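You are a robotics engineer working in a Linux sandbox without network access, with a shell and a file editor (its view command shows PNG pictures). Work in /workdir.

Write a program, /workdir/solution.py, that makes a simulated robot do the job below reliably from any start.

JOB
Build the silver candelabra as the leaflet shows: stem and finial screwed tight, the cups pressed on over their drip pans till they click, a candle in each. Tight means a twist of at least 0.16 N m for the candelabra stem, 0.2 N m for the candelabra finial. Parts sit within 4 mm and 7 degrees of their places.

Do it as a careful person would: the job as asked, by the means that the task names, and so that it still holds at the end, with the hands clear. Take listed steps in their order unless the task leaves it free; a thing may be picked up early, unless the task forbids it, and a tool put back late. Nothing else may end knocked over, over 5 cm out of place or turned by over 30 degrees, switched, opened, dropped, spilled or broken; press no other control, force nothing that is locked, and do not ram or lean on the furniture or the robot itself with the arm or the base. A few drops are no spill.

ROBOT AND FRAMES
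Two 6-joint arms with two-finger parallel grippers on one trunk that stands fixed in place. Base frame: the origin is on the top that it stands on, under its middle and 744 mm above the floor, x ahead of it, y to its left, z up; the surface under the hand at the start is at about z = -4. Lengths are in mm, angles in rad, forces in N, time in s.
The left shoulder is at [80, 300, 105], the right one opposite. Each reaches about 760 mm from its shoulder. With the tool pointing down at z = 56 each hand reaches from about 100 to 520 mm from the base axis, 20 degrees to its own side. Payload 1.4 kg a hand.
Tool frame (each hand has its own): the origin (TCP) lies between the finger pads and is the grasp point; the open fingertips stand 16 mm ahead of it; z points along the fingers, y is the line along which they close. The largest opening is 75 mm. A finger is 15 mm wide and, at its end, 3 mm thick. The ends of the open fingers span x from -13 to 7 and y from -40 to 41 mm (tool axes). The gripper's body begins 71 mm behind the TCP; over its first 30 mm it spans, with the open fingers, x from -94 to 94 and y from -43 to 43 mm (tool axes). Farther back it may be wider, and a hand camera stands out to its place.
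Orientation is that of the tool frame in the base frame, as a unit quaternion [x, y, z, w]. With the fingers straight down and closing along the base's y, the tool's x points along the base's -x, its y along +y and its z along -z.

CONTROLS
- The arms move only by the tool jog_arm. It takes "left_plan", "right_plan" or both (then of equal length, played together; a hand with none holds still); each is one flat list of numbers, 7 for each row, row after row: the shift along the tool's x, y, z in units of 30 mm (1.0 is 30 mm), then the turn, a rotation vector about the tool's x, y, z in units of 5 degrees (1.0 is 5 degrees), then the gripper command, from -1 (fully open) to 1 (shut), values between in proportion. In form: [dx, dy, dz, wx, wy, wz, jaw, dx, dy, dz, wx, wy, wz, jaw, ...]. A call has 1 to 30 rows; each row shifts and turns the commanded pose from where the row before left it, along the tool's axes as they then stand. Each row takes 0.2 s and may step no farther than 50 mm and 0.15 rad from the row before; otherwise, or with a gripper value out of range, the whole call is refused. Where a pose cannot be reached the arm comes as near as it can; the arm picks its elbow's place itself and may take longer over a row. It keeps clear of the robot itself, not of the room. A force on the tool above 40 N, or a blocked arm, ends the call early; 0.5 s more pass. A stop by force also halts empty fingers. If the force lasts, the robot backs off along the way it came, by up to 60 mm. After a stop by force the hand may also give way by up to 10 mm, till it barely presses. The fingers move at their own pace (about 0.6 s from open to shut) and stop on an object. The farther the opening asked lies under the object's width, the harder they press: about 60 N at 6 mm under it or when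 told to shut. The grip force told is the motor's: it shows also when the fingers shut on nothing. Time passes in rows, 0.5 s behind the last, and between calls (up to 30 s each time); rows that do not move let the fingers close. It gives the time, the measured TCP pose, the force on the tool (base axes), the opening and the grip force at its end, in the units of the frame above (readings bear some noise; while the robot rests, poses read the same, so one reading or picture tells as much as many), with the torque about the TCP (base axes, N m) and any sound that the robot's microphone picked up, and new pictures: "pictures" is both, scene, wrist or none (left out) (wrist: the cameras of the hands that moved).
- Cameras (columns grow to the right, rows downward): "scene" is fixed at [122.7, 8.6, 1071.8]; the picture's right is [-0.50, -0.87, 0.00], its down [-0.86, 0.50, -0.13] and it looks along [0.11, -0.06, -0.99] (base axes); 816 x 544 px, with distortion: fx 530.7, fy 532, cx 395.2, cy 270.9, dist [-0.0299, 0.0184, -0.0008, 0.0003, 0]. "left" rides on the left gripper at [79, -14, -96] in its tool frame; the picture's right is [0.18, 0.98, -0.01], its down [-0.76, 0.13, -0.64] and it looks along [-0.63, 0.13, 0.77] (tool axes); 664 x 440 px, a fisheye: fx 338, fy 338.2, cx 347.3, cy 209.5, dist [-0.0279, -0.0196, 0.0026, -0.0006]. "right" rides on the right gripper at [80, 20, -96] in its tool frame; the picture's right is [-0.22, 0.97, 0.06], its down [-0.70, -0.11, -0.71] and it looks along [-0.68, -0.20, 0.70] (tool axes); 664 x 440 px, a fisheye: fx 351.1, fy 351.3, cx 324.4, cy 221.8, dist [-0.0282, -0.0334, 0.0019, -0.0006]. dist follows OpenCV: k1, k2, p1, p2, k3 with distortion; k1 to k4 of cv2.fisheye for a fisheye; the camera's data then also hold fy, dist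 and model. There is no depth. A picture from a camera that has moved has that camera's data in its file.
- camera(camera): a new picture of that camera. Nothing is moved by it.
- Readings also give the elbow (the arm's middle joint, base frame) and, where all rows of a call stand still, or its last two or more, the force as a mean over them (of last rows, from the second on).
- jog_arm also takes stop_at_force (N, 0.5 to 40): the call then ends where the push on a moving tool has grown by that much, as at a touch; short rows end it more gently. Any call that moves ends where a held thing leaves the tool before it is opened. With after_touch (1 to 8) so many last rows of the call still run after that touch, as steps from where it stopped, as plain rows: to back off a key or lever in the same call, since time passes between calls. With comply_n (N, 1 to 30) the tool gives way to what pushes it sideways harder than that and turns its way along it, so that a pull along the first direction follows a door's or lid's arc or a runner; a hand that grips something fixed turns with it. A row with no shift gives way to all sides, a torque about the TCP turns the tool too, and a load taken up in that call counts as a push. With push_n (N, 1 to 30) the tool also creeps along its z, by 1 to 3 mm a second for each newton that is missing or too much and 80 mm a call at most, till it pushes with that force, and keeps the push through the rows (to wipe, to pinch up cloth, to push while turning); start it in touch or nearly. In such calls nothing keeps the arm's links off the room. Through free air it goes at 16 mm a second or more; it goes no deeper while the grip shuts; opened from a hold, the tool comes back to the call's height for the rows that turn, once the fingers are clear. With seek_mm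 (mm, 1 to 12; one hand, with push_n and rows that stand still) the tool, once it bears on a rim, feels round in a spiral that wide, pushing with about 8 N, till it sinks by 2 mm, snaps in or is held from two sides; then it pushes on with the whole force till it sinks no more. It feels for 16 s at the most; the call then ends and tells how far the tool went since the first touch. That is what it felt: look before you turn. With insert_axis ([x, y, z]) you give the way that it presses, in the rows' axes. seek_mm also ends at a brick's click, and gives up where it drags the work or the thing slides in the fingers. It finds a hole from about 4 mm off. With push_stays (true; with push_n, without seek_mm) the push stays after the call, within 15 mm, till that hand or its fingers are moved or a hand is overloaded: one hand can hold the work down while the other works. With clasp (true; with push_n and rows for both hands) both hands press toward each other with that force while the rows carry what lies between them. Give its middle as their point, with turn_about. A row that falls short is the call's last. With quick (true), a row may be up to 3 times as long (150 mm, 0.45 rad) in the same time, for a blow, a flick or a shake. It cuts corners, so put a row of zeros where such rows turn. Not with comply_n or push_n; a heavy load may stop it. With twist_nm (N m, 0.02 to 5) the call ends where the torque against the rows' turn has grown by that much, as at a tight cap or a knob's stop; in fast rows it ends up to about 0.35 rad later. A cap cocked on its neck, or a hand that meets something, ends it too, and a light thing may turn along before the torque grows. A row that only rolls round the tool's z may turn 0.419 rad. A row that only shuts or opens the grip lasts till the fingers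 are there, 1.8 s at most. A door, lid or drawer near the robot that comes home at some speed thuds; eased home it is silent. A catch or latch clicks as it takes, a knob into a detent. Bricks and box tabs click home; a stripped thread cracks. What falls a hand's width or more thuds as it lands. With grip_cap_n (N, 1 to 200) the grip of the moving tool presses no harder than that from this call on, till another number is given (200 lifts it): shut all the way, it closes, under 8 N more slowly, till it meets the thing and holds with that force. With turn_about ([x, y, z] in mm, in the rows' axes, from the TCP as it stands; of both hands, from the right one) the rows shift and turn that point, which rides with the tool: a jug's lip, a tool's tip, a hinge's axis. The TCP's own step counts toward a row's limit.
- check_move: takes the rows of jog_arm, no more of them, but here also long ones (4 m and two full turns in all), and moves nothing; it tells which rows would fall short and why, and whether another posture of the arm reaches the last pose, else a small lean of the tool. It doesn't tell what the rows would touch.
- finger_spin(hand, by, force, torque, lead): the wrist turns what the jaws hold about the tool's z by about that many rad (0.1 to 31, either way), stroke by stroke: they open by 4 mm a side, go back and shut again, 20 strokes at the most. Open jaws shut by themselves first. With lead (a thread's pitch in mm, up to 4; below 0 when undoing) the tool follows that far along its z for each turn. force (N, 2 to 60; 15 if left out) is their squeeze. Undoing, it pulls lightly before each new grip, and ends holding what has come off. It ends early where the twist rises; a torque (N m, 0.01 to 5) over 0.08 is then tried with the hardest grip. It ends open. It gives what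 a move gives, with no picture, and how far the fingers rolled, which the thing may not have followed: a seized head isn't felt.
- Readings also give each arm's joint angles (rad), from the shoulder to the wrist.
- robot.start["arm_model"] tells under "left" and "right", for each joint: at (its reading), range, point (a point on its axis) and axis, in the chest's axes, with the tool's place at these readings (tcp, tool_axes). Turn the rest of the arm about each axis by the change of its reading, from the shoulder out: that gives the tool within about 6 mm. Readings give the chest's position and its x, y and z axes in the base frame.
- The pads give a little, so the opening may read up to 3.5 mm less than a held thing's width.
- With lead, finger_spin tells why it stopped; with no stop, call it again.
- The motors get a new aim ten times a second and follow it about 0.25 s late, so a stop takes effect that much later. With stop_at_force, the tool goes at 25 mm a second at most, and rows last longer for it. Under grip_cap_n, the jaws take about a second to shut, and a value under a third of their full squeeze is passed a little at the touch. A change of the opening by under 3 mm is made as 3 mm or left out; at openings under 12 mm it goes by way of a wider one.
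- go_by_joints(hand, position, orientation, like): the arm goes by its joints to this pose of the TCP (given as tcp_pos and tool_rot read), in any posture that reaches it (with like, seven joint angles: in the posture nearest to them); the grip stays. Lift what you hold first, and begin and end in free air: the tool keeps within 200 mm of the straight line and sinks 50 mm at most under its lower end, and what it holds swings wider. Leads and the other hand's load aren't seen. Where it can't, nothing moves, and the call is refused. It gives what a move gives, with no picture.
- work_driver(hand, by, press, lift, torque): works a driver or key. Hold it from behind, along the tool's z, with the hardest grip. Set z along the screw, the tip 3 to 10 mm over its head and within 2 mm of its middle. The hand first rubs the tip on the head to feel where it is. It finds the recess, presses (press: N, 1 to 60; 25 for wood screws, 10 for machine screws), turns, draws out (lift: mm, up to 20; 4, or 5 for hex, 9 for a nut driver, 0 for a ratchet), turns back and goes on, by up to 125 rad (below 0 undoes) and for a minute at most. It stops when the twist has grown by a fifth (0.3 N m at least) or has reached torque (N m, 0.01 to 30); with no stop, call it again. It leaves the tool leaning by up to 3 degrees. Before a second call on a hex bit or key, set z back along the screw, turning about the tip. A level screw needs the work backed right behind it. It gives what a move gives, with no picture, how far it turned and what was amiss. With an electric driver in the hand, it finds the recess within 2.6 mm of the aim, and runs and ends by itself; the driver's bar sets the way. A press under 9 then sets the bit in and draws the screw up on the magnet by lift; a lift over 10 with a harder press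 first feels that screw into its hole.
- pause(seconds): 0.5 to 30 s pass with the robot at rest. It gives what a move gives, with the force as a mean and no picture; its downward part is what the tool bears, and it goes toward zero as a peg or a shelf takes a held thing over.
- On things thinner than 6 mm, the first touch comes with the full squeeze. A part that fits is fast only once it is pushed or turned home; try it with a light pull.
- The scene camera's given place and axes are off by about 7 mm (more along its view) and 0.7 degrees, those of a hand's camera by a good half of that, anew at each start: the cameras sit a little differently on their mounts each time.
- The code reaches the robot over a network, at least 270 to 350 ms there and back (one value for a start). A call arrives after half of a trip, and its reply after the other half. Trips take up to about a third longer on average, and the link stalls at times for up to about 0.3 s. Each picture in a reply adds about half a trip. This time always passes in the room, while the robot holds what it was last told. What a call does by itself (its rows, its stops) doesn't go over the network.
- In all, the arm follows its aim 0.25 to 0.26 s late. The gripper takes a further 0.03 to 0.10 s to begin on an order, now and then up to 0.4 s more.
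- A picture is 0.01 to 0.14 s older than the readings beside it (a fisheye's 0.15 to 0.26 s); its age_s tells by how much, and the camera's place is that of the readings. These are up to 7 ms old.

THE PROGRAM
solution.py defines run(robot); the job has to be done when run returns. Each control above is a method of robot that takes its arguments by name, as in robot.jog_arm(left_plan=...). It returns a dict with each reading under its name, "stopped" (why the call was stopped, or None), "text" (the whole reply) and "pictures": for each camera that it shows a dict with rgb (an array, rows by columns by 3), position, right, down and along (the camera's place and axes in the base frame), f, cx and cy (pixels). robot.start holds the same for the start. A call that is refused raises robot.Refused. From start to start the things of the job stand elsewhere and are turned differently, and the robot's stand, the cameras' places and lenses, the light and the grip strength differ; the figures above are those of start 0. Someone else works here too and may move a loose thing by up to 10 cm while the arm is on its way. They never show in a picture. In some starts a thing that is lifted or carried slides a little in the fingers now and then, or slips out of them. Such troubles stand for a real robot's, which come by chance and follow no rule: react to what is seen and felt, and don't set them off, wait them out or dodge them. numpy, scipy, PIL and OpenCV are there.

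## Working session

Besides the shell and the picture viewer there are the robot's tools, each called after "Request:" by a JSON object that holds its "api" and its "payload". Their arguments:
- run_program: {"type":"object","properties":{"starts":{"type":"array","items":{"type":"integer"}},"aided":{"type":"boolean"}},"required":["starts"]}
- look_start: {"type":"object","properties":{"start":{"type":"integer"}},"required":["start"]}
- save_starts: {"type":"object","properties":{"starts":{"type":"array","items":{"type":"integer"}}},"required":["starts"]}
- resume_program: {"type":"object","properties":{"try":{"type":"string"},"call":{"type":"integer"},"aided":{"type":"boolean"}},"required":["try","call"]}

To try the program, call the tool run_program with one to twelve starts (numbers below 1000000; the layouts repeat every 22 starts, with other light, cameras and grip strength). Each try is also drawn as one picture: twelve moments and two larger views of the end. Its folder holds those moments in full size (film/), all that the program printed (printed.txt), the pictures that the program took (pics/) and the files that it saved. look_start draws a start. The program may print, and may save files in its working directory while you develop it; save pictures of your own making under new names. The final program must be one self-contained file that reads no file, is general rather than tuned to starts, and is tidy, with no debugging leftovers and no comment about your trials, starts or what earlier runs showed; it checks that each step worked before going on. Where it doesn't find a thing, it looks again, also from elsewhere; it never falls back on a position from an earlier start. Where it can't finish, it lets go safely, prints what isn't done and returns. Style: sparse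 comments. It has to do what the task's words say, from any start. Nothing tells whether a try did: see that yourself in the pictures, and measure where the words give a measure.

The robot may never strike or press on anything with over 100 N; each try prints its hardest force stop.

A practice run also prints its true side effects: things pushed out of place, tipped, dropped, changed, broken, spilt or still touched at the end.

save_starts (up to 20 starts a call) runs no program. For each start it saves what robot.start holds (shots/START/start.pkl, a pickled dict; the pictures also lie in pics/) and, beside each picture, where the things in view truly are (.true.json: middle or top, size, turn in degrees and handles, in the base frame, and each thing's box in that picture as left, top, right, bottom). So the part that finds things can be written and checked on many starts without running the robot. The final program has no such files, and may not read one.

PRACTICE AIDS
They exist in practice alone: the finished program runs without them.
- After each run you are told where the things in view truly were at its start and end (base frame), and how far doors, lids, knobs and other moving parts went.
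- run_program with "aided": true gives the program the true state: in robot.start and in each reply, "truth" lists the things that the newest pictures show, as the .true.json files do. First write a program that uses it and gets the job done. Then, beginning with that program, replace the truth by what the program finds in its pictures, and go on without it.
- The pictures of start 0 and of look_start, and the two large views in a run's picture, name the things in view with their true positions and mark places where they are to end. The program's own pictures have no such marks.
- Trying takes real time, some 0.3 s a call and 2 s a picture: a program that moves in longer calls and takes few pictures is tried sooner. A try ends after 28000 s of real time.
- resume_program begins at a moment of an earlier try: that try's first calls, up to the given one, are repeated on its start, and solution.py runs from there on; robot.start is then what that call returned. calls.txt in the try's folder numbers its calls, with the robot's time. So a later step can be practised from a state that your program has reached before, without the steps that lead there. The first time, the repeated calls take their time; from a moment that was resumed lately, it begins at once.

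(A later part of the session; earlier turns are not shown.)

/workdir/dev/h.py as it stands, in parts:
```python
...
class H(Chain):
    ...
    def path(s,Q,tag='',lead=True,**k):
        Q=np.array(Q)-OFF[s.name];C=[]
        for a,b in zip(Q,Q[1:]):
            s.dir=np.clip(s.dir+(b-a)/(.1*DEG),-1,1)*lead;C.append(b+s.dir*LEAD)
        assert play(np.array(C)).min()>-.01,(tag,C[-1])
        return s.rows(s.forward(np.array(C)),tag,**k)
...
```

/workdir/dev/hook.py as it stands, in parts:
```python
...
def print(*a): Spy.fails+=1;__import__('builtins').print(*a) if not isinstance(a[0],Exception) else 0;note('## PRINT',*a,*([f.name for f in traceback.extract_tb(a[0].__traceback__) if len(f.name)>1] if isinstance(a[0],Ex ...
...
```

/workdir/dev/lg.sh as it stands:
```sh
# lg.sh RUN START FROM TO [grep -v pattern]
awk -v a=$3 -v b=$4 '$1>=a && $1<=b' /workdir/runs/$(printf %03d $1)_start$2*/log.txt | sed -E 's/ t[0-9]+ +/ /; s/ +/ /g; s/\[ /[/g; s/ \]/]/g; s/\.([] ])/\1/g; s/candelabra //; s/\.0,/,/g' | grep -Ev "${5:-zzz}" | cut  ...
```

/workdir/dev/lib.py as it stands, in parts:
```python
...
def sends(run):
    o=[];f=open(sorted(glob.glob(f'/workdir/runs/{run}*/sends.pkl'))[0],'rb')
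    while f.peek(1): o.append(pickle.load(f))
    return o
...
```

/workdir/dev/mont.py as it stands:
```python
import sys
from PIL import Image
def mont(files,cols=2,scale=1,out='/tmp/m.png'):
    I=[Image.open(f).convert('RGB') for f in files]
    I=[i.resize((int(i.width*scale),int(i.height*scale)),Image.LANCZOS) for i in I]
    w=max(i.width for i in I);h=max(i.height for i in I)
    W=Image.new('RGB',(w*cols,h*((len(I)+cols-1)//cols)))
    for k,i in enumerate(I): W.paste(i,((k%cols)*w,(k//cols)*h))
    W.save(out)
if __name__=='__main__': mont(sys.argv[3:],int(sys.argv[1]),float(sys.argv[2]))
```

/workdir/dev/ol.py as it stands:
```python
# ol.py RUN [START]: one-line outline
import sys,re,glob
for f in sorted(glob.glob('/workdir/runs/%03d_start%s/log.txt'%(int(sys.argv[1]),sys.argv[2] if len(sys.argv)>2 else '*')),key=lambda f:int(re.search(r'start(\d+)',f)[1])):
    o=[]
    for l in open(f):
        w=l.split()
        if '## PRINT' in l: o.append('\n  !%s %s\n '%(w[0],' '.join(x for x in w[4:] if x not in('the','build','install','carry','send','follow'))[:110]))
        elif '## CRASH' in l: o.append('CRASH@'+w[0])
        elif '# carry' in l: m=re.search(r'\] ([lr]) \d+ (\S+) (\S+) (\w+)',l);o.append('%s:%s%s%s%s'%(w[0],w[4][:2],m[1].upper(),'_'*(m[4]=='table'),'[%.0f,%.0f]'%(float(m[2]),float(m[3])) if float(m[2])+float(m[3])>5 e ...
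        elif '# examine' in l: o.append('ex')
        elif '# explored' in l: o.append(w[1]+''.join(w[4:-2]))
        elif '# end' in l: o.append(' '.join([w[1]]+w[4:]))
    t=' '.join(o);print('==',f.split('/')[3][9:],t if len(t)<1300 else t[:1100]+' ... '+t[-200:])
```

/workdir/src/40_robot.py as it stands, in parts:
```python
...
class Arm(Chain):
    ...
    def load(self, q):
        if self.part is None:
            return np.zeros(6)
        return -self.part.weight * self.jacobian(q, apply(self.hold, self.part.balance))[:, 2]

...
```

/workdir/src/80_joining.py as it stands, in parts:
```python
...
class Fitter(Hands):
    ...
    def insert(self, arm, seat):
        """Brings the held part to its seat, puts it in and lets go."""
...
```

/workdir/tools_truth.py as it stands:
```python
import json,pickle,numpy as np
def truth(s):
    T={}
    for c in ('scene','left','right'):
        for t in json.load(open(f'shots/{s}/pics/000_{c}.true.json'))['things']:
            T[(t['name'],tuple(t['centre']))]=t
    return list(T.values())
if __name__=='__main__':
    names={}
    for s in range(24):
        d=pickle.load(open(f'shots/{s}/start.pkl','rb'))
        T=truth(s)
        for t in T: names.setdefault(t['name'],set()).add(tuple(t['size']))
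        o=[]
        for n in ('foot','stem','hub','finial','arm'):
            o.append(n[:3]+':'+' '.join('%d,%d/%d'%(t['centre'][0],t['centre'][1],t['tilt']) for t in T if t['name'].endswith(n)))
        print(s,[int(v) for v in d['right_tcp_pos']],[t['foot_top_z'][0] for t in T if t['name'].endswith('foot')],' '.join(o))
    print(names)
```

```bash
cd /workdir && sh dev/lg.sh 32 33 842 880 'anchor' | cut -c1-150; echo; sh dev/lg.sh 32 30 745 794 'anchor' | cut -c1-150; echo;  sh dev/lg.sh 32 25 764 815 'anchor' | cut -c1-150
```

```text
842 T drip pan [431, -29, 164.0] yaw -44.0 tilt 2 d [3.2 3.2 -2.6]
842 check_seat rl pan 0.26 [0.4 -0.8 -2.7] [-0.5 1.6 0.6]
842 # seated pan [-0.2 -0.8 -2.7] 1.7 False
842 # carry pan [189 -272 20] r 6 0.7 0.2 seat [429 -169 161] lean 26
847 pick r pan 0.47 [-1.5 0.9 -0.4] [3.3 -0.6 0.8]
851 hold r pan 0.50 [-0.7 0.5 0.6] [0.7 -1.4 -0.1]
851 picked 50.2
851 T drip pan [197, -291, 58.0] yaw -108.0 tilt 3 d [2.3 -2.3 -1.6]
851 insert
857 hold rl pan 0.36 [0.8 0 -1.4] [-0.1 0.2 -0.1]
857 T drip pan [428, -171, 203.0] yaw 145.0 tilt 2 d [2.3 2.9 -0.9]
862 hold rl pan 0.41 [1.4 0.4 -1.7] [0.6 0.6 -0.2]
862 T drip pan [428, -166, 190.0] yaw 144.0 tilt 7 d [5.1 2.5 -3]
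864 start [-2.6 0.5 20.6] tilt [-0.9 -7.5 0.7] F [-1.4 -0.2 -0.6]
865 landed [-3.8 -1.5 14.4] tilt [-0.2 -6.8 0.1] F [2.3 0.6 2.6]
866 slid [-0.4 -0.5 8.7] tilt [-0.9 -6.6 0.2] F [-3.3 -0.6 -1.8]
867 upright [0 -1.6 -0.2] tilt [-0.8 0.2 0.3] F [-3.5 -0.9 -1.2]
868 sink 0 [0.6 -0.9 -1.1] tilt [0.1 -0.2 0] F [2.9 0.9 4.4]
870 hold rl pan 0.36 [-3.3 -1 4.8] [0.6 1 -0.1]
870 T drip pan [433, -167, 163.0] yaw 145.0 tilt 3 d [-1.7 2.1 2.1]
870 seen [4.2 4.1 -6.1] tilt [-1.1 0.1 -0.1] F [3.6 1.2 4.1]
874 hold rl pan 0.38 [-0.4 -0.2 0.7] [0.1 -0.1 -0]
874 T drip pan [430, -172, 187.0] yaw 146.0 tilt 9 d [-0.6 2.5 0.8]
879 start [2.5 -1.9 19.2] tilt [0.1 7.2 -0.2] F [0.7 0.2 0.1]
880 landed [2 -3.8 11.7] tilt [-0.9 7.2 -0.1] F [1.5 0.2 0.6]

745 T drip pan [264, -178, 161.0] yaw 84.0 tilt 2 d [5.8 1.5 -0.8]
745 check_seat rl pan 0.36 [-0.9 -0.4 -0.4] [1.3 1 -0.5]
745 # seated pan [1 -0.1 -0.3] 1.6 False
745 # carry pan [191 -298 18] r 9 0.2 2.9 seat [298 -49 156] lean 33
750 pick r pan 0.50 [-2.5 -1 -0.3] [1 1.9 -3.4]
755 hold r pan 0.42 [0.2 -0 0.7] [-1 1.2 -0.1]
755 picked 50.4
755 T drip pan [214, -310, 56.0] yaw -99.0 tilt 1 d [8.1 2.2 -0.9]
755 insert
762 hold rl pan 0.38 [-0.3 -0.1 -0.1] [0 2.6 -0.2]
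762 T drip pan [304, -45, 197.0] yaw 128.0 tilt 8 d [4.5 3.6 3.5]
765 hold rl pan 0.35 [-0.2 -0.2 0.3] [0.2 -0.4 0.3]
765 T drip pan [300, -42, 184.0] yaw 128.0 tilt 13 d [3.8 3.3 4.2]
766 start [2.5 0.2 18.8] tilt [0.4 7.1 0.6] F [-0.4 -1.4 -0.7]
767 landed [2.7 0.7 12.9] tilt [0.1 7.1 0.1] F [1.1 -0.5 1.2]
768 slid [-2.3 0.6 11.5] tilt [0.5 7.7 -0.1] F [-0.3 2.8 0.6]
769 upright [-1.8 3.9 0.8] tilt [1.4 0.4 0.2] F [0.4 2.2 0.6]
770 sink 0 [-0.5 3.6 -3.8] tilt [0.2 -0.6 0.1] F [1.4 2.7 2.3]
771 sink 0 [0.6 2.1 -5.2] tilt [-0.6 0 0.1] F [1.3 -0.8 2.7]
773 hold rl pan 0.41 [-1.9 0.2 1.7] [0.2 -0.7 -0.1]
773 T drip pan [301, -46, 161.0] yaw 128.0 tilt 7 d [5.7 3.9 6.8]
773 seen [0.6 3.2 -7.7] tilt [-0.1 -0.5 0.3] F [0.6 -0.5 3.2]
777 hold rl pan 0.37 [2 -0.1 -1.9] [0.1 0.9 0.4]
777 T drip pan [305, -46, 188.0] yaw 128.0 tilt 2 d [4.8 2.3 3.5]
779 start [-2.1 0.8 18.6] tilt [0.4 -7.3 0] F [-0.5 -0.3 -0.1]
780 landed [-2.8 2.5 11.4] tilt [0.9 -6.6 0.2] F [0.7 2.1 0.9]
781 upright [-0.8 0.9 9.6] tilt [-0.4 -0.6 0.1] F [-0.2 -2.8 0.6]
782 sink 0 [0.4 -1.5 8.6] tilt [-1.6 0.5 0.2] F [-1.5 1 7.6]
783 sink 1 [0.3 -1.4 8.7] tilt [-0.6 0.7 0.3] F [-1.3 -0.7 3.7]
784 sink 2 [2.5 -3.4 7.7] tilt [-0.5 0.6 0.7] F [-0.7 0.2 4]
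786 hold rl pan 0.35 [-2.5 -0.5 1.7] [-0.7 -2.7 -0.5]
786 T drip pan [306, -44, 175.0] yaw 128.0 tilt 8 d [6.2 3.3 5.9]
786 seen [0.1 -1.5 7.2] tilt [2.2 -0.1 0.8] F [-1.1 -0 4.3]
787 sink 0 [0.6 -2.9 6.8] tilt [-1.4 -0.1 0.2] F [1.4 1.2 7.4]
788 sink 1 [-2.3 -1.6 1.2] tilt [0.8 0.9 -0.1] F [0.6 -0.5 2.2]
789 sink 0 [-2.3 -2.1 1] tilt [-0.4 -0.2 0.2] F [1 2.2 7]
794 T drip pan [305, -46, 172.0] yaw 119.0 tilt 38 d [6.6 2.5 10.1]
794 check_seat rl pan 0.11 [0.9 -0.3 -6.2] [0.6 2.8 -0.3]
794 ## PRINT the pan is gone build install carry insert check_seat
794 # recover

764 T drip pan [335, 71, 166.0] yaw 129.0 tilt 3 d [-1.2 -6.2 -0.7]
764 check_seat lr pan 0.41 [0 0.8 -0.8] [-0.3 -0.2 0.9]
764 # seated pan [0.7 0.6 -0.8] 0.4 False
764 # carry pan [264 -241 23] r 8 0.1 0.2 seat [204 76 161] lean 33
770 pick r pan 0.41 [-0.7 1 -0.8] [-2.9 -4.9 0.1]
775 hold r pan 0.44 [0.5 0.5 -0.1] [-0.2 -0.7 -0]
775 picked 47.6
775 T drip pan [245, -227, 60.0] yaw -116.0 tilt 1 d [-1.6 -5.5 -2.3]
775 insert
781 hold r pan 0.44 [-0.7 0.4 1.4] [-0.4 0.6 -0.4]
781 T drip pan [208, 74, 198.0] yaw 20.0 tilt 4 d [0.2 -5.7 -0.5]
784 hold r pan 0.43 [-0.2 -0.2 0.4] [0.2 0.2 -0.1]
784 T drip pan [208, 72, 185.0] yaw 16.0 tilt 6 d [-2.2 -5.5 -1.3]
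784 start [-2.6 -0.3 19.2] tilt [0.1 -6.7 -0.2] F [2 3 1.7]
785 landed [-1.6 0.9 15.5] tilt [0 -7.2 -0.1] F [0.6 2.5 2.9]
786 slid [0.5 -1.1 15.2] tilt [-0.1 -6.9 -0.2] F [-0.7 -3.4 -0.3]
787 slid [1.2 -0.6 14.8] tilt [-0.1 -6.6 -0.1] F [-0.4 -4.1 -0.1]
788 slid [3.1 0.3 15.1] tilt [-0.1 -6.7 -0.1] F [-1 -3.1 -0.6]
789 upright [3.2 -0.3 15.2] tilt [-0.7 -0.6 -0.3] F [0.2 -3.3 -0.8]
793 hold r pan 0.47 [-0.4 -0.3 0.4] [-0.4 -0.5 0.1]
793 T drip pan [204, 76, 187.0] yaw 17.0 tilt 8 d [-2.4 -6.4 -1]
795 start [2.4 0 19.9] tilt [-0.1 6.5 0.6] F [-0.3 -1.4 -1.5]
796 landed [2.4 0.8 15.1] tilt [0.2 6.9 -0.1] F [1.7 2.8 2.2]
797 slid [1.9 -0.1 15.4] tilt [-0.1 6.6 -0] F [1.3 4 3.9]
798 slid [2.1 -0.1 15.3] tilt [-0.1 6.4 0.5] F [1 4.1 1.7]
799 slid [0.1 0.4 16] tilt [-0.2 6.3 0.4] F [0 4.7 3.3]
800 slid [-2.7 0.8 15.7] tilt [-0.1 6.5 0.3] F [0.1 3.8 3.6]
801 upright [-2.5 1.2 13.5] tilt [-0.3 0.2 0.2] F [1.6 2.6 4.4]
806 hold rl pan 0.32 [1 0.1 -1.3] [0 0.6 0]
806 T drip pan [208, 71, 186.0] yaw 16.0 tilt 6 d [-2.5 -4.2 -1.3]
809 start [-2.4 0.2 20.7] tilt [0.2 -7.2 0.6] F [0.2 -0.5 0.4]
810 landed [-2.4 0.8 16] tilt [-0.1 -7.1 -0] F [2.4 1.9 3.7]
811 slid [-1.3 -0.8 15] tilt [-0.2 -6.7 -0.6] F [0 -5 1]
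812 slid [1.3 -1.1 15.4] tilt [-0.3 -6.7 -0.4] F [-0.4 -3.3 1.1]
813 slid [3.9 -1.5 15.9] tilt [-0.4 -6.8 -0.2] F [-0.5 -3.2 -0.2]
814 upright [4.7 -1.6 15.1] tilt [-0.7 -0.5 0] F [-0.9 -2.6 0.5]
```

```bash
cd /workdir && export OMP_NUM_THREADS=1; ls runs/032_start30/f07[5-7]*hold* runs/032_start33/f08[5-7]*hold* | tr '\n' ' '; sh dev/lg.sh 32 30 756 773 | grep anchor | cut -c1-150; python3 dev/mont.py 4 1.0 runs/032_start30/f0755_hold* runs/032_start30/f076[12]_hold* runs/032_start30/f077[23]_hold* runs/032_start33/f086[129]_hold* | tail -1
```

```text
runs/032_start30/f0755_hold_pan.jpg runs/032_start30/f0761_hold_pan.jpg runs/032_start30/f0762_hold_pan.jpg runs/032_start30/f0764_hold_pan.jpg runs/032_start30/f0765_hold_pan.jpg runs/032_start30/f0772_hold_pan.jpg runs/032_start30/f0773_hold_pan.jpg runs/032_start30/f0776_hold_pan.jpg runs/032_start30/f0777_hold_pan.jpg runs/032_start33/f0851_hold_pan.jpg runs/032_start33/f0856_hold_pan.jpg runs/032_start33/f0857_hold_pan.jpg runs/032_start33/f0861_hold_pan.jpg runs/032_start33/f0862_hold_pan.jpg runs/032_start33/f0869_hold_pan.jpg runs/032_start33/f0870_hold_pan.jpg runs/032_start33/f0873_hold_pan.jpg runs/032_start33/f0874_hold_pan.jpg 762 anchor l host11 0.23 [-1.9 1.1 4] [0.4 0.1 0.2]
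762 anchor l host1 0.24 [1 0.5 -0] [0.2 -0.2 0.3]
762 anchor r host11 0.35 [-2 0.1 3.6] [0.6 -0.1 0.4]
762 anchor r host1 0.32 [-0.4 0.7 0.7] [-0.1 -0.3 0.6]
765 anchor l host11 0.25 [-1.2 -0.9 0] [0.6 -0 0.2]
765 anchor l host1 0.24 [0.2 -0.2 -0.5] [-0 0 -0]
765 anchor r host11 0.34 [0.7 -1.1 -0.7] [0.5 0.1 0.6]
765 anchor r host1 0.26 [-0.5 1.1 0.6] [-0.1 0 0.4]
773 anchor l host11 0.24 [-1.5 0.5 0.4] [0.4 -0 1.1]
773 anchor l host1 0.26 [1.7 -0.3 -2.8] [0.1 0.1 0.1]
773 anchor r host11 0.31 [0.2 -1.1 -0.3] [0.7 -0.1 0.8]
773 anchor r host1 0.18 [-0.2 1.4 0.4] [0 -0 -0.2]
```

View /tmp/m.png

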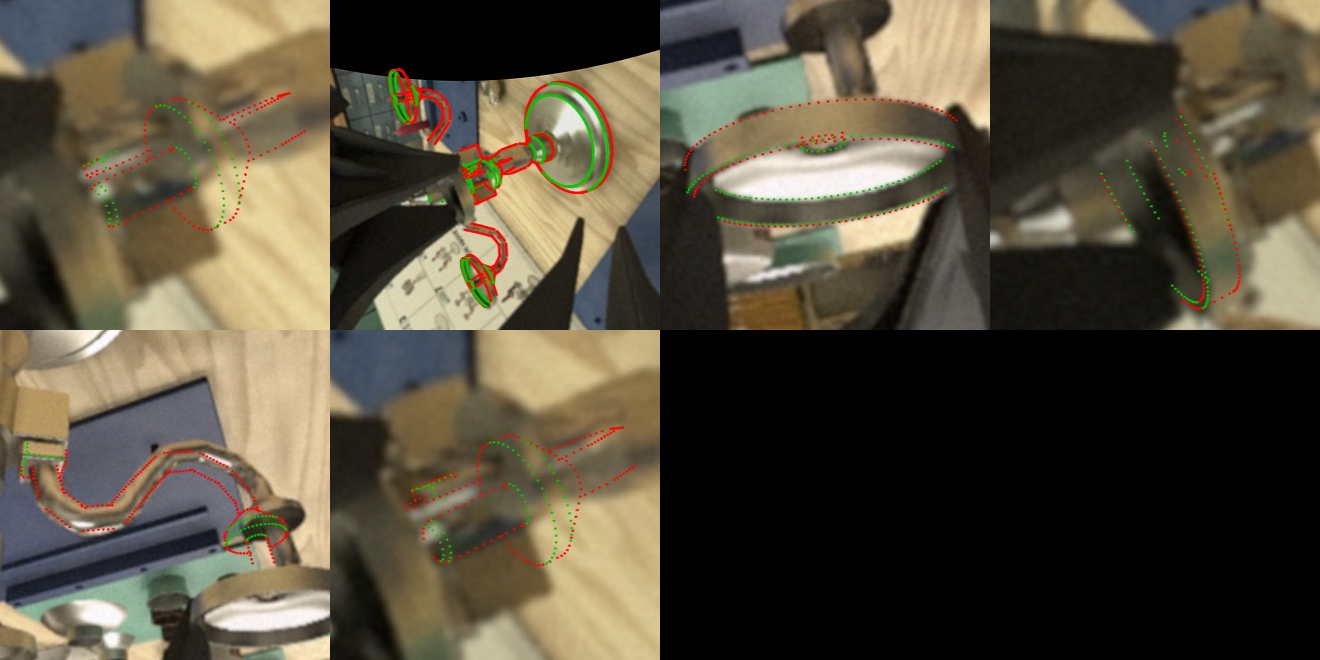

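```bash
cd /workdir && export OMP_NUM_THREADS=1; sh dev/lg.sh 32 25 776 810 | grep anchor | cut -c1-150; sh dev/lg.sh 32 25 815 851 | grep -E ' T |upright|landed' | cut -c1-100;  python3 dev/mont.py 4 1.0 runs/032_start25/f0784_* runs/032_start25/f080[56]_hold* runs/032_start25/f080[56]_anchor_host1.jpg | tail -1; grep -E 'T candelabra arm|seated arm' runs/032_start25/log.txt | grep -B1 seated | cut -c1-140
```

```text
781 anchor l host11 0.23 [0.2 1.1 -0.7] [0.1 -0.1 -2.8]
781 anchor l host1 0.12 [0.1 0.4 0.3] [-0.1 0.1 -0.3]
781 anchor r host11 0.19 [-4.5 -0.6 0.9] [-0.3 -0.1 0.2]
781 anchor r host1 0.14 [1.2 -0.7 -0.3] [-0.2 -0.1 0.1]
784 anchor l host11 0.25 [0.9 1.2 -0.3] [-0 -0.2 -0.7]
784 anchor l host1 0.09 [-0.1 0.1 0] [0.2 -0 0.1]
784 anchor r host11 0.21 [-0.1 -0.5 -0.1] [-0.1 -0.5 0.2]
784 anchor r host1 0.21 [0.4 0.6 -0.5] [0.1 -0.1 0]
793 anchor l host11 0.25 [0.4 0.4 0.3] [-0 -0.3 -0.9]
793 anchor l host1 0.09 [0.9 0.2 0.8] [0.1 -0.1 0.1]
793 anchor r host11 0.21 [-1.2 0.8 1.3] [-0.1 -0.4 0]
793 anchor r host1 0.17 [0.2 -0.8 -1] [0.1 0.1 -0.1]
806 anchor l host11 0.23 [2.1 1 -0] [-0.1 -0 -1.7]
806 anchor l host1 0.14 [-2.6 -1.7 -0.5] [-0 -0.1 -0.2]
806 anchor r host11 0.18 [0.7 -0.2 -0.2] [-0.1 -0.6 -0.1]
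806 anchor r host1 0.16 [-0.3 0.8 -0.4] [0.3 0.1 -0.2]
818 T drip pan [206, 79, 184.0] yaw 15.0 tilt 9 d [-1.9 -4.8 -3.5]
819 landed [2.2 -0.1 16.2] tilt [-0.3 6.8 -0] F [1.6 2.8 4]
824 upright [-3.6 1.2 16.5] tilt [-0.7 -0.3 -0.2] F [0.8 2.3 4.3]
828 T drip pan [208, 74, 185.0] yaw 15.0 tilt 6 d [-0.1 -4.8 -3.2]
832 landed [-1.9 1.6 16.2] tilt [0.1 -7.1 0.1] F [1.8 1 2.9]
837 upright [6.1 -1.6 15.8] tilt [-0.8 -0.4 -0] F [-1.1 -3.2 0.2]
841 T drip pan [207, 79, 182.0] yaw 15.0 tilt 9 d [-2.2 -6.3 -3.1]
845 landed [3.2 -0 16.4] tilt [-1 6.8 0.2] F [1.9 2.9 3.4]
850 upright [0.2 -0.5 16.1] tilt [-0.9 -0 0.4] F [1 2.3 4.7]
476 t1209    T candelabra arm [312.0, -42.0, 148.0] yaw -44.0 tilt 2 d [ 0.3 -3.6 -1.6]
476 t1209 # seated arm [-0.6  0.3  0.2] 0.9 False
--
533 t1330    T candelabra arm [310.0, 45.0, 148.0] yaw 47.0 tilt 2 d [-3.7 -2.3 -1. ]
533 t1330 # seated arm [1.3 0.7 0.1] 2.5 False
--
602 t1493    T candelabra arm [224.0, 42.0, 148.0] yaw 137.0 tilt 2 d [-1.7 -4.9 -2.5]
602 t1493 # seated arm [-0.4  0.6 -0.6] 2.4 False
--
662 t1632    T candelabra arm [225.0, -42.0, 148.0] yaw -135.0 tilt 2 d [ 0.2 -6.9 -3.1]
662 t1632 # seated arm [-0.1  0.4  2.5] 3.4 False
```

View /tmp/m.png

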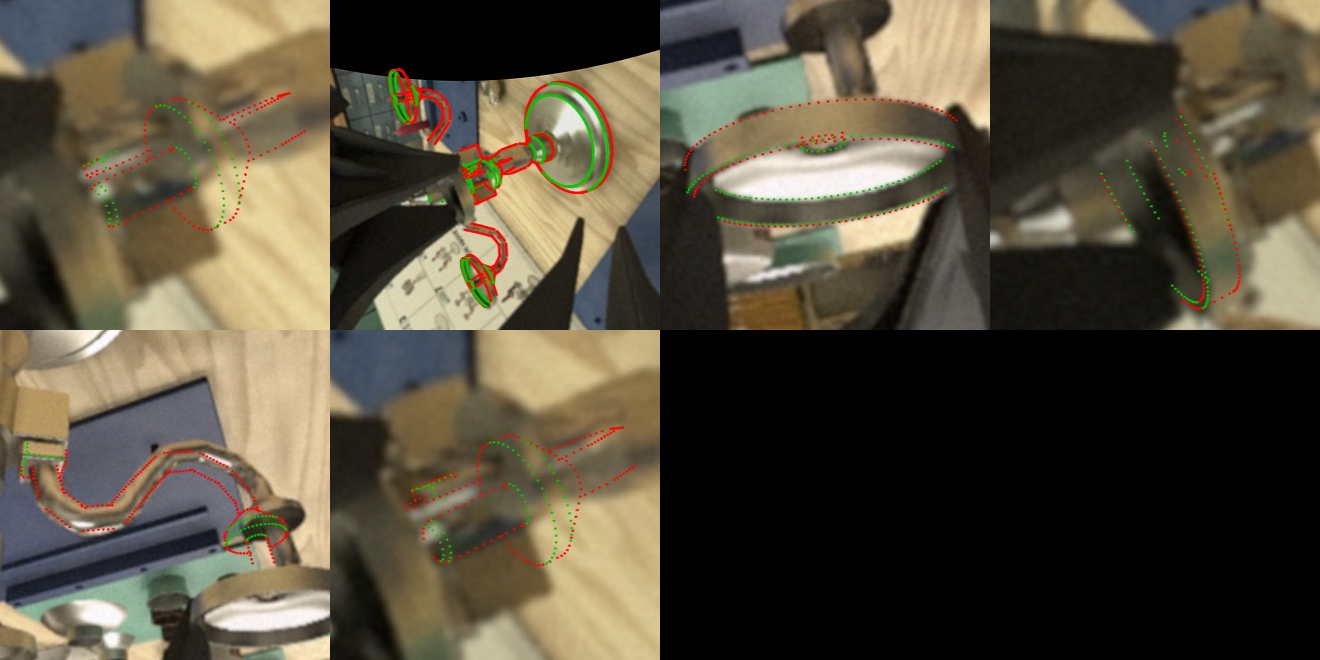

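```bash
cd /workdir
sh dev/lg.sh 32 37 400 810 'anchor|inspect|peek|search|refit| T |slid|landed|start|check_seat' | grep -E 'carry|picked|hold|PRINT|!!|seated' | sed -E 's/build install carry//; s/; the comm.*//' | cut -c1-125 | head -70
```

```text
405 !! {'stopped': 'stopped in row 4 (right hand): the torque grew by the amount asked
419 # seated finial [-0.7 0.4 1.4] 1.3 True
419 # carry arm [242 158 16] l 621 0.8 0.7 seat [389 -184 135] lean 90
431 hold l arm 0.36 [2.4 -0.8 1.5] [-3.5 -6.9 3.6]
431 picked 7.8
437 hold lr arm 0.39 [-3.4 0.3 4.1] [-8.5 -8.6 -4.4]
440 hold lr arm 0.31 [0.9 -0.6 -1.6] [-0.4 0.4 -0.3]
448 !! {'stopped': 'stopped in row 4 (left hand): the held thing left the tool
448 ## PRINT the arm is gone  insert engage go follow send send check_hold
476 # carry arm [446 165 15] l 413 2.1 1.4 seat [390 -183 135] lean 94
484 hold l arm 0.31 [2.3 0.2 0.8] [-0.1 -2.5 0.1]
484 picked 7.4
490 hold lr arm 0.37 [-0.3 -0.3 -0.2] [0.2 1.5 -0.9]
494 hold lr arm 0.33 [0 -0.2 0.1] [0.1 0.2 0.2]
506 hold lr arm 0.35 [0.4 0.1 -0.7] [1.8 -1.5 -1.5]
516 hold lr arm 0.42 [-0.2 -0 0.2] [-0.5 0.7 -0]
521 # seated arm [-0.8 0.5 1] 1.7 False
521 # carry arm [220 20 12] r 189 0.1 0.1 seat [362 -174 136] lean 71
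532 hold r arm 0.42 [-0.9 0.3 -3.9] [-0.8 4.9 3.1]
532 picked 7.8
538 hold rl arm 0.33 [-1.1 -0.4 2.3] [2.1 1.8 1.6]
542 hold rl arm 0.35 [0.1 -0.1 -0.2] [0.4 0.5 -0.6]
550 hold rl arm 0.38 [0.1 -0.1 -0.2] [-1.8 1.3 -0.5]
555 # seated arm [-0.6 -0.2 1.4] 2.0 False
555 # carry arm [442 205 35] r 4534 2.6 1.6 table [174 -134 3] lean 54
566 hold r arm 0.22 [-1.2 0.5 -0.2] [2.9 -0.6 -0.4]
566 picked 7.0
567 !! {'stopped': 'stopped in row 10 (right hand): the held thing left the tool
567 ## PRINT the arm is gone  set_down put_down reach move follow send send check_hold
597 # carry arm [458 -237 6] r 108 0.4 0.1 table [165 -117 3] lean 71
606 hold r arm 0.34 [0.5 0.1 -0.9] [-0.1 -0.7 -1.5]
606 picked 7.4
610 hold r arm 0.34 [-0.6 0.7 2.2] [-1.2 1.5 0.9]
616 ## PRINT the arm is gone  set_down put_down
628 # carry arm [203 -110 14] r 111 0.7 0.1 seat [380 -211 136] lean 71
638 hold r arm 0.36 [-0.9 0.4 0.1] [-1.6 1 -2.9]
638 picked 7.8
644 hold rl arm 0.34 [-0.6 -0 1] [-0.2 1.4 -0.7]
647 hold rl arm 0.33 [0.7 -0.1 -0.7] [-0.3 0.3 0.2]
658 hold rl arm 0.34 [-1 0.4 0.2] [0.3 7.5 3.4]
663 # seated arm [-1.1 0.1 2.1] 3.0 False
663 # carry arm [324 90 37] r 71 0.0 1.0 seat [353 -201 136] lean 51
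672 hold r arm 0.21 [-0.8 1.1 -0.5] [4.9 -2.8 -1.2]
672 picked 7.8
673 !! {'stopped': 'stopped in row 7 (right hand): the held thing left the tool
673 ## PRINT the arm is gone  insert reach move follow send send check_hold
705 # carry arm [354 98 37] r 71 1.3 0.9 seat [352 -201 136] lean 51
715 hold r arm 0.18 [0.2 1.4 2.1] [2.5 -2.4 -2.1]
715 picked 7.4
716 !! {'stopped': 'stopped in row 6 (right hand): the held thing left the tool
716 ## PRINT the arm is gone  insert reach move follow send send check_hold
755 # carry arm [341 118 35] r 71 2.6 1.1 seat [352 -201 136] lean 51
767 hold r arm 0.19 [-0.8 0.9 1.3] [2.6 -1.5 -0.6]
767 picked 7.4
768 !! {'stopped': 'stopped in row 6 (right hand): the held thing left the tool
768 ## PRINT the arm is gone  insert reach move follow send send check_hold
794 # carry arm [330 133 36] r 71 4.5 1.0 seat [352 -201 137] lean 51
806 hold r arm 0.21 [-0.4 1.8 0] [2.2 -2.5 1.5]
806 picked 7.4
807 !! {'stopped': 'stopped in row 6 (right hand): the held thing left the tool
807 ## PRINT the arm is gone  insert reach move follow send send check_hold
```

```bash
cd /workdir && export OMP_NUM_THREADS=1; sh dev/lg.sh 32 37 555 567 | grep -E ' T |pick' | cut -c1-150; sh dev/lg.sh 32 37 663 673 | grep -E ' T |pick' | cut -c1-150;  sh dev/lg.sh 32 37 706 716 | grep -E ' T |pick' | cut -c1-150; sh dev/lg.sh 32 37 440 448 anchor| cut -c1-150; python3 dev/mont.py 4 1.0 runs/032_start37/f056[0-6]_* runs/032_start37/f066[4-9]_* runs/032_start37/f0672_* runs/032_start37/f043[17]_hold* runs/032_start37/f0616_* runs/032_start37/f0610_* | tail -1
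```

```text
555 T arm [338, -136, 142.0] yaw 115.0 tilt 2 d [-7.3 1.2 -3.3]
560 pick r arm 0.35 [-1.2 -0.7 1.7] [-2 1.6 3.5]
566 picked 7.0
566 T arm [437, 201, 43.0] yaw 5.0 tilt 1 d [-6.1 2.8 -3.2]
663 T arm [391, -246, 142.0] yaw -64.0 tilt 2 d [-6.1 1.5 -4.1]
668 pick r arm 0.20 [0.6 2.5 -1.2] [-0 0.3 0.6]
672 picked 7.8
672 T arm [319, 90, 43.0] yaw -9.0 tilt 1 d [-8.4 4.3 -5.3]
711 pick r arm 0.22 [2 -2.2 0.1] [0.2 -0.1 -0.9]
715 picked 7.4
715 T arm [347, 94, 43.0] yaw -14.0 tilt 2 d [-5.6 0.5 -4]
440 hold lr arm 0.31 [0.9 -0.6 -1.6] [-0.4 0.4 -0.3]
440 T arm [422, -165, 158.0] yaw 24.0 tilt 7 d [-5.6 0.2 -1.6]
445 start [-2.1 -1 21.3] tilt [-1.4 7.2 0.1] F [0.6 -0.5 -1.6]
446 landed [-4.6 -0.5 18.8] tilt [-0.5 6.8 -0.3] F [0.2 -0.3 1.1]
447 slid [-0.3 1.3 14.4] tilt [1.1 7.2 -0.2] F [-2.7 2.7 0.7]
448 !! {'stopped': 'stopped in row 4 (left hand): the held thing left the tool; the commanded pose is now the measured one', 'stop
448 ## PRINT the arm is gone build install carry insert engage go follow send send check_hold
448 # recover
```

View /tmp/m.png

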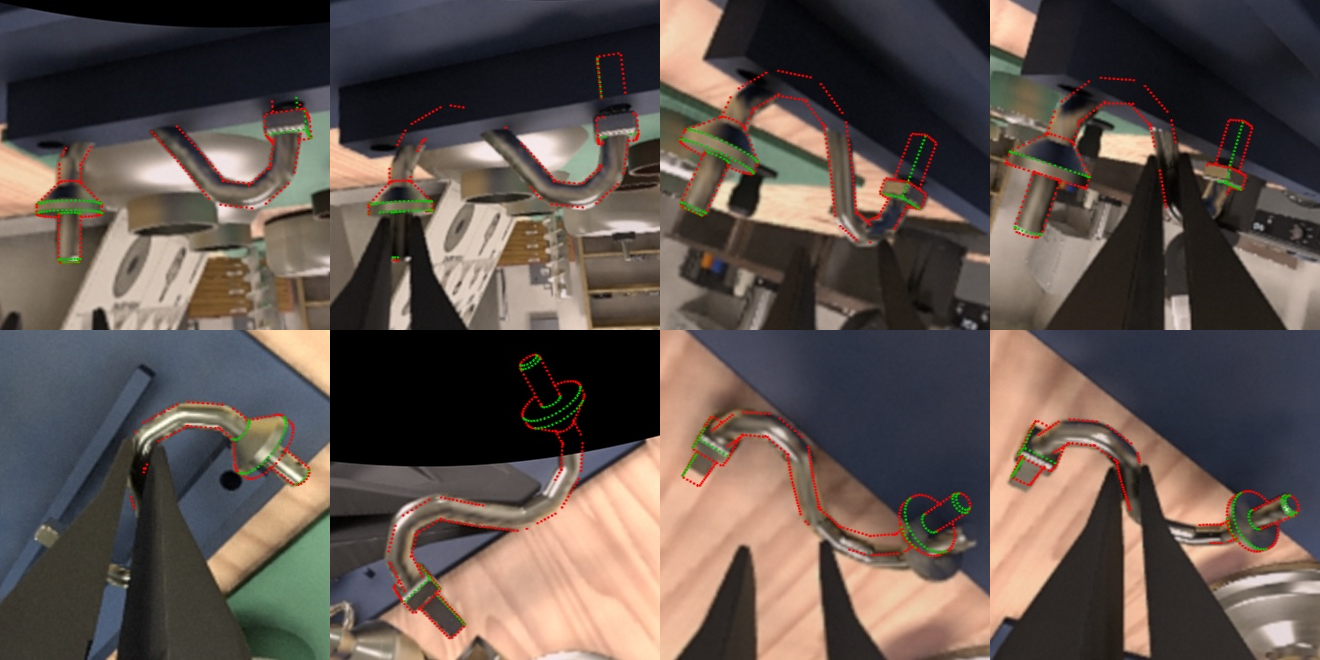

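```bash
cd /workdir && export OMP_NUM_THREADS=1; grep -E '# carry arm \[[^]]* (2[5-9]|3[0-9]|4[0-9])\.\]' runs/0*/log.txt | cut -c1-130; python3 - <<'E'
import sys; sys.path.insert(0,'.')
from tools_truth import truth
for s in range(24):
    T=truth(s); T=T.values() if isinstance(T,dict) else T
    a=[(t['centre'],t.get('tilt'),t.get('yaw')) for t in T if 'a arm' in t['name'] and (t.get('tilt') or 0)<45]
    if a: print(s,a,[(t['name'],t['centre'],t['yaw']) for t in T if 'tray' in t['name']])
E
python3 - <<'E'
import pickle,numpy as np
np.set_printoptions(precision=1,suppress=True)
f=open('/workdir/runs/032_start37/sends.pkl','rb')
try:
    while 1:
        d=pickle.load(f)
        if d['n'] in (564,565,566,567,670,671,672,673,713,714,715,716): print(d['n'],d['by'],d['F'],d['M'].round(2)*100,(d['aim']-d['read'])*57.3,d['o'])
except EOFError: pass
E
```

```text
runs/027_start15/log.txt:547 t1341 # carry arm [442. 205.  35.] r 4214 2.8 1.6 table [ 201. -189.    2.] lean 54
runs/032_start37/log.txt:555 t1386 # carry arm [442. 205.  35.] r 4534 2.6 1.6 table [ 174. -134.    3.] lean 54
runs/032_start37/log.txt:663 t1677 # carry arm [324.  90.  37.] r 71 0.0 1.0 seat [ 353. -201.  136.] lean 51
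runs/032_start37/log.txt:705 t1792 # carry arm [354.  98.  37.] r 71 1.3 0.9 seat [ 352. -201.  136.] lean 51
runs/032_start37/log.txt:755 t1924 # carry arm [341. 118.  35.] r 71 2.6 1.1 seat [ 352. -201.  136.] lean 51
runs/032_start37/log.txt:794 t2022 # carry arm [330. 133.  36.] r 71 4.5 1.0 seat [ 352. -201.  137.] lean 51
15 [([435.0, 207.0, 32.0], 2, 6.0)] []
18 [([458.0, 104.0, 35.0], 4, -87.0)] []
564 pick [ 0.7 -0.3  1.9] [ 5.  9. -2.] [ 0.1  0.3 -0.7  0.2  0.9 -0.5] 7.0
565 pick [ 0.4 -1.  -5.6] [-4. -8. 11.] [ 0.1 -2.1 -3.2 -0.8 -1.   1.2] 7.0
566 g [ 0.1 -0.8 -5.5] [-4. -7. 13.] [ 0.1 -2.1 -3.2 -0.8 -1.   1.2] 7.0
567 move [0.  0.5 0.5] [ 2.  0. -4.] [0. 0. 0. 0. 0. 0.] 0.0
670 pick [1.  0.  1.9] [-9. 21. -4.] [ 0.5  1.1  0.8 -0.1  1.  -0.5] 7.8
671 pick [-0.4  0.6 -8.6] [ 32. -39.  22.] [-0.  -3.6 -2.   1.  -1.9  2.1] 7.8
672 g [ 0.3  0.4 -8.9] [ 28. -30.  20.] [ 0.1 -3.6 -1.9  0.9 -2.   2.1] 7.8
673 move [ 0.6  0.3 -0.9] [ 3. -5.  2.] [0. 0. 0. 0. 0. 0.] 0.0
713 pick [ 1.2 -1.7  3.7] [-1. 15. -5.] [ 0.5  0.8  1.1 -1.2  0.9 -0.3] 7.4
714 pick [ 0.5  0.9 -7.1] [  1. -15.  11.] [-0.  -3.1 -2.2  0.6 -2.   0.7] 7.0
715 g [ 0.7  0.9 -7. ] [  3. -13.   5.] [-0.  -3.1 -2.2  0.6 -2.   0.7] 7.0
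716 move [-1.  -0.6 -2.2] [ 5. -4.  5.] [0. 0. 0. 0. 0. 0.] 0.0
```

```bash
cd /workdir && export OMP_NUM_THREADS=1
for s in 28 26 36; do python3 dev/ol.py 032 $s | grep -v '^ *$' | cut -c1-130 | head -16; done; sh dev/lg.sh 32 30 198 217 | cut -c1-130; sh dev/lg.sh 32 36 190 235 'anchor' | cut -c1-130 | head -22
```

```text
== 28 t341{} 133:stR 225:huR 259:fiR_ 
  !278 finial is gone set_down put_down
  287:fiR 433:arL 473:arR[1,8] 
  !479 arm is gone pick
  495:arR[3,9] 
  !500 arm is gone pick
  514:arR[4,9] 
  !517 arm is gone pick
  531:arR[5,9] 
  !534 arm is gone pick
  546:arR[6,9] 
  !551 arm is gone pick
  567:arR[8,9] 
  !572 arm is gone pick
  t1529 real 1974 busy 1597 cpu 171 mem 372
== 26 t224{} 103:stR 200:huL 244:fiR_ 264:fiL 423:arL 457:arR[2,7] 
  !497 arm is gone insert engage go check_hold
  714:arL_ 733:arR 
  !823 arm does not go in insert
  !1065 hub is gone screw approach
  1324:arL 1355:arL 1386:arR 
  !1424 a arm is not to be found
  !1652 a arm is not to be found
  t4474 real 5085 busy 4371 cpu 481 mem 378
== 36 t223{} 103:stL 196:huL_ 
  !199 hub is gone pick
  ex 217:huL_[20,0] 235:huL 269:fiL 429:arL_ 445:arR 481:arR 514:arL 549:arR 585:arL_ 606:arR ex 651:arL_ 668:arR[1,4] 
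  !697 arm is gone insert sink check_hold
  728:arL[2,4] 764:paL 799:paR 839:paL 888:paL 918:cuR 
  !972 left arm stopped: stopped in row 5 (left hand): force on tool passed its limit at 40 N (the readings are from 
  !1005 left arm stopped: stopped in row 5 (left hand): force on tool passed its limit at 40 N (the readings are from 
  !1037 left arm stopped: stopped in row 3 (left hand): force on tool passed its limit at 40 N (the readings are from 
  !1068 left arm stopped: stopped in row 5 (left hand): force on tool passed its limit at 40 N (the readings are from 
  !1097 left arm stopped: stopped in row 5 (left hand): force on tool passed its limit at 40 N (the readings are from 
  t2567 real 3683 busy 3131 cpu 308 mem 364
198 refit r host2 0.39 [0.1 -2.3 0] [0 0 0]
198 T stem [350, -131, 87.0] yaw 51.0 tilt 0 d [6.5 4.6 -1.4]
198 anchor r host1 0.62 [0.6 0.4 -0.4] [0.1 0.2 0.1]
198 anchor r host1 0.62 [0.2 0 0] [0.2 0.2 0.1]
198 check_seat r stem 0.35 [0.4 0.3 0.6] [-0.3 0.8 1]
198 # seated stem [0.4 0.3 0.6] 0.9 True
198 # carry hub [377 75 15] r 2 1.1 0.7 seat [343 -135 114] lean 15
201 pick r hub 0.01 [0.2 0.5 0.1] [-0.1 -0.1 -0.5]
201 ## PRINT the hub is gone build install carry pick
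201 # recover
213 peek [376.7 75 11.3] [207, 210, 213]
213 search hub[322 64]2.4 |
213 # carry hub [322 64 15] l 6 1.4 0.2 seat [343 -135 114] lean 35
216 pick l hub 0.34 [0.1 -1.2 0.3] [0 0.9 -0.7]
192 l felt [0, np.float64(0.34), np.float64(0.42), np.float64(0.54)] [363.3 74.4 80] lag [-0.4 -1.2 0.9 -0.6 -1.7 -2.8] F [0.8 -5 
192 l stroke 15 [363.3 74.4 80] lag [-0.4 -1.2 0.9 -0.6 -1.7 -2.8] F [0.8 -5 1.1] [18 3 54] o 28.1
196 refit l host2 0.38 [1.1 -1.7 0] [0 0 0]
196 T stem [369, 78, 89.0] yaw 69.0 tilt 0 d [1.2 7.8 -0.9]
196 check_seat l stem 0.38 [0.1 -0.4 0.6] [0.4 0.6 0.4]
196 # seated stem [0.1 -0.4 0.6] 0.7 True
196 # carry hub [589 387 7] l 47 0.5 0.0 table [169 95 -2] lean 18
199 pick l hub 0.05 [1.8 -4.1 -0.2] [0.5 0.2 1.4]
199 ## PRINT the hub is gone build install carry pick
199 # recover
208 peek [589 387.2 12.5] [202, 205, 208]
208 search hub[623 337]1.9 | hub[705 316]0.7
208 # examine hub [623.5 337.3 4.6] 1.87
217 peek [623.5 337.3 4.6] [211, 214, 217]
217 # carry hub [624 339 8] l 41 20.1 0.0 table [127 39 -2] lean 45
220 pick l hub 0.37 [2.5 -4.4 2.3] [-0.1 1.5 -0.6]
226 hold l hub 0.41 [3.1 1 -0.5] [-0.1 6.5 0.4]
226 picked 55.4
226 T hub [606, 367, 38.0] yaw 46.0 tilt 1 d [1.7 1.9 -0.5]
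229 hold l hub 0.40 [-1.2 -0.3 1.9] [0.9 0.2 0.7]
235 put_down l hub 0.35 [-0.5 2 -0.4] [0.4 -0.3 1.3]
235 # carry hub [126 43 9] l 4 0.8 0.1 seat [368 70 116] lean 25
```

```bash
cd /workdir && export OMP_NUM_THREADS=1; sh dev/lg.sh 32 28 258 292 'anchor' | cut -c1-130 | head -14; sh dev/lg.sh 32 28 465 520 'anchor' | cut -c1-130 | head -22;  python3 dev/mont.py 4 1.0 runs/032_start28/f027[0-8]_* runs/032_start28/f04[7-9]*pick* runs/032_start30/f0201_* runs/032_start36/f0199_* runs/032_start36/f019[0-8]_pick* | tail -1
```

```text
259 T hub [403, -273, 122.0] yaw -151.0 tilt 0 d [2.9 0.9 -2]
259 check_seat rl hub 0.36 [0.1 0.3 -0.7] [0.7 0.2 -0.7]
259 # seated hub [0.2 0.3 -0.7] 0.7 False
259 # carry finial [220 53 17] r 42 1.8 0.0 table [223 -503 6] lean 81
264 pick r finial 0.25 [-1.7 0.6 -0.4] [0.2 0.5 0.5]
268 hold r finial 0.36 [-0.6 0.9 -1.1] [-0.7 0.9 0.3]
268 picked 25.6
268 T finial [223, 53, 59.0] yaw -104.0 tilt 86 d [2.2 0.1 -4.9]
272 hold r finial 0.28 [-0.4 -0.2 1.1] [0.2 0.8 0.3]
278 put_down r finial 0.16 [1.3 0.1 0.6] [-0.3 1.9 -0.4]
278 ## PRINT the finial is gone build install carry set_down put_down
278 # recover
287 peek [192.8 -515.1 9.6] [281, 284, 287]
287 search fin[191 -515]1.2 |
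465 sink 1 [-0.8 0.2 -2.6] tilt [2 0 -0.1] F [-2.8 4.6 2.6]
466 sink 0 [-1.1 -1.8 -0.6] tilt [-0.8 0 0.1] F [1 -1 4.7]
468 hold lr arm 0.32 [-1 -0 0.6] [0.6 -1.1 -2.2]
468 T arm [457, -245, 143.0] yaw 26.0 tilt 2 d [3.2 0.8 -1.7]
468 seen [-2.5 -2.3 2] tilt [-1.2 2.4 -0.3] F [1.9 -0.8 4.2]
473 T arm [457, -245, 142.0] yaw 27.0 tilt 2 d [2.9 -1.6 -2.5]
473 check_seat lr arm 0.28 [-0.7 -0.8 -0] [-1.3 1.3 -0]
473 # seated arm [-1 -0.3 0] 1.9 False
473 # carry arm [454 -244 143] r 744 1.3 8.5 seat [410 -290 134] lean 37
479 pick r arm 0.00 [0 0 0] [0 0 0]
479 ## PRINT the arm is gone build install carry pick
479 # recover
495 peek [411.4 -266.6 108] [485, 490, 495]
495 refit lrl host5 0.27 [-0.6 0.8 0.8] [0 0 -0.7]
495 inspect lrl hub 0.26 [-0.4 -0 0.7] [-0.3 0.1 -0.3]
495 inspect lrl stem 0.23 [0.2 0.1 0.6] [0.8 0.7 0.2]
495 inspect lrl arm 0.25 [-0.1 0.6 0.9] [1 0.3 -0.6]
495 inspect lrl finial 0.27 [0.3 0.1 0.8] [-0.3 0.2 0.2]
495 # carry arm [454 -243 144] r 744 2.6 8.6 seat [410 -289 135] lean 37
500 pick r arm 0.00 [0 0 0] [0 0 0]
500 ## PRINT the arm is gone build install carry pick
500 # recoverTraceback (most recent call last):
  File "/workdir/dev/mont.py", line 10, in <module>
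    if __name__=='__main__': mont(sys.argv[3:],int(sys.argv[1]),float(sys.argv[2]))
                             ~~~~^^^^^^^^^^^^^^^^^^^^^^^^^^^^^^^^^^^^^^^^^^^^^^^^^^
  File "/workdir/dev/mont.py", line 4, in mont
    I=[Image.open(f).convert('RGB') for f in files]
       ~~~~~~~~~~^^^
    fp = builtins.open(filename, "rb")
FileNotFoundError: [Errno 2] No such file or directory: 'runs/032_start36/f019[0-8]_pick*'
```

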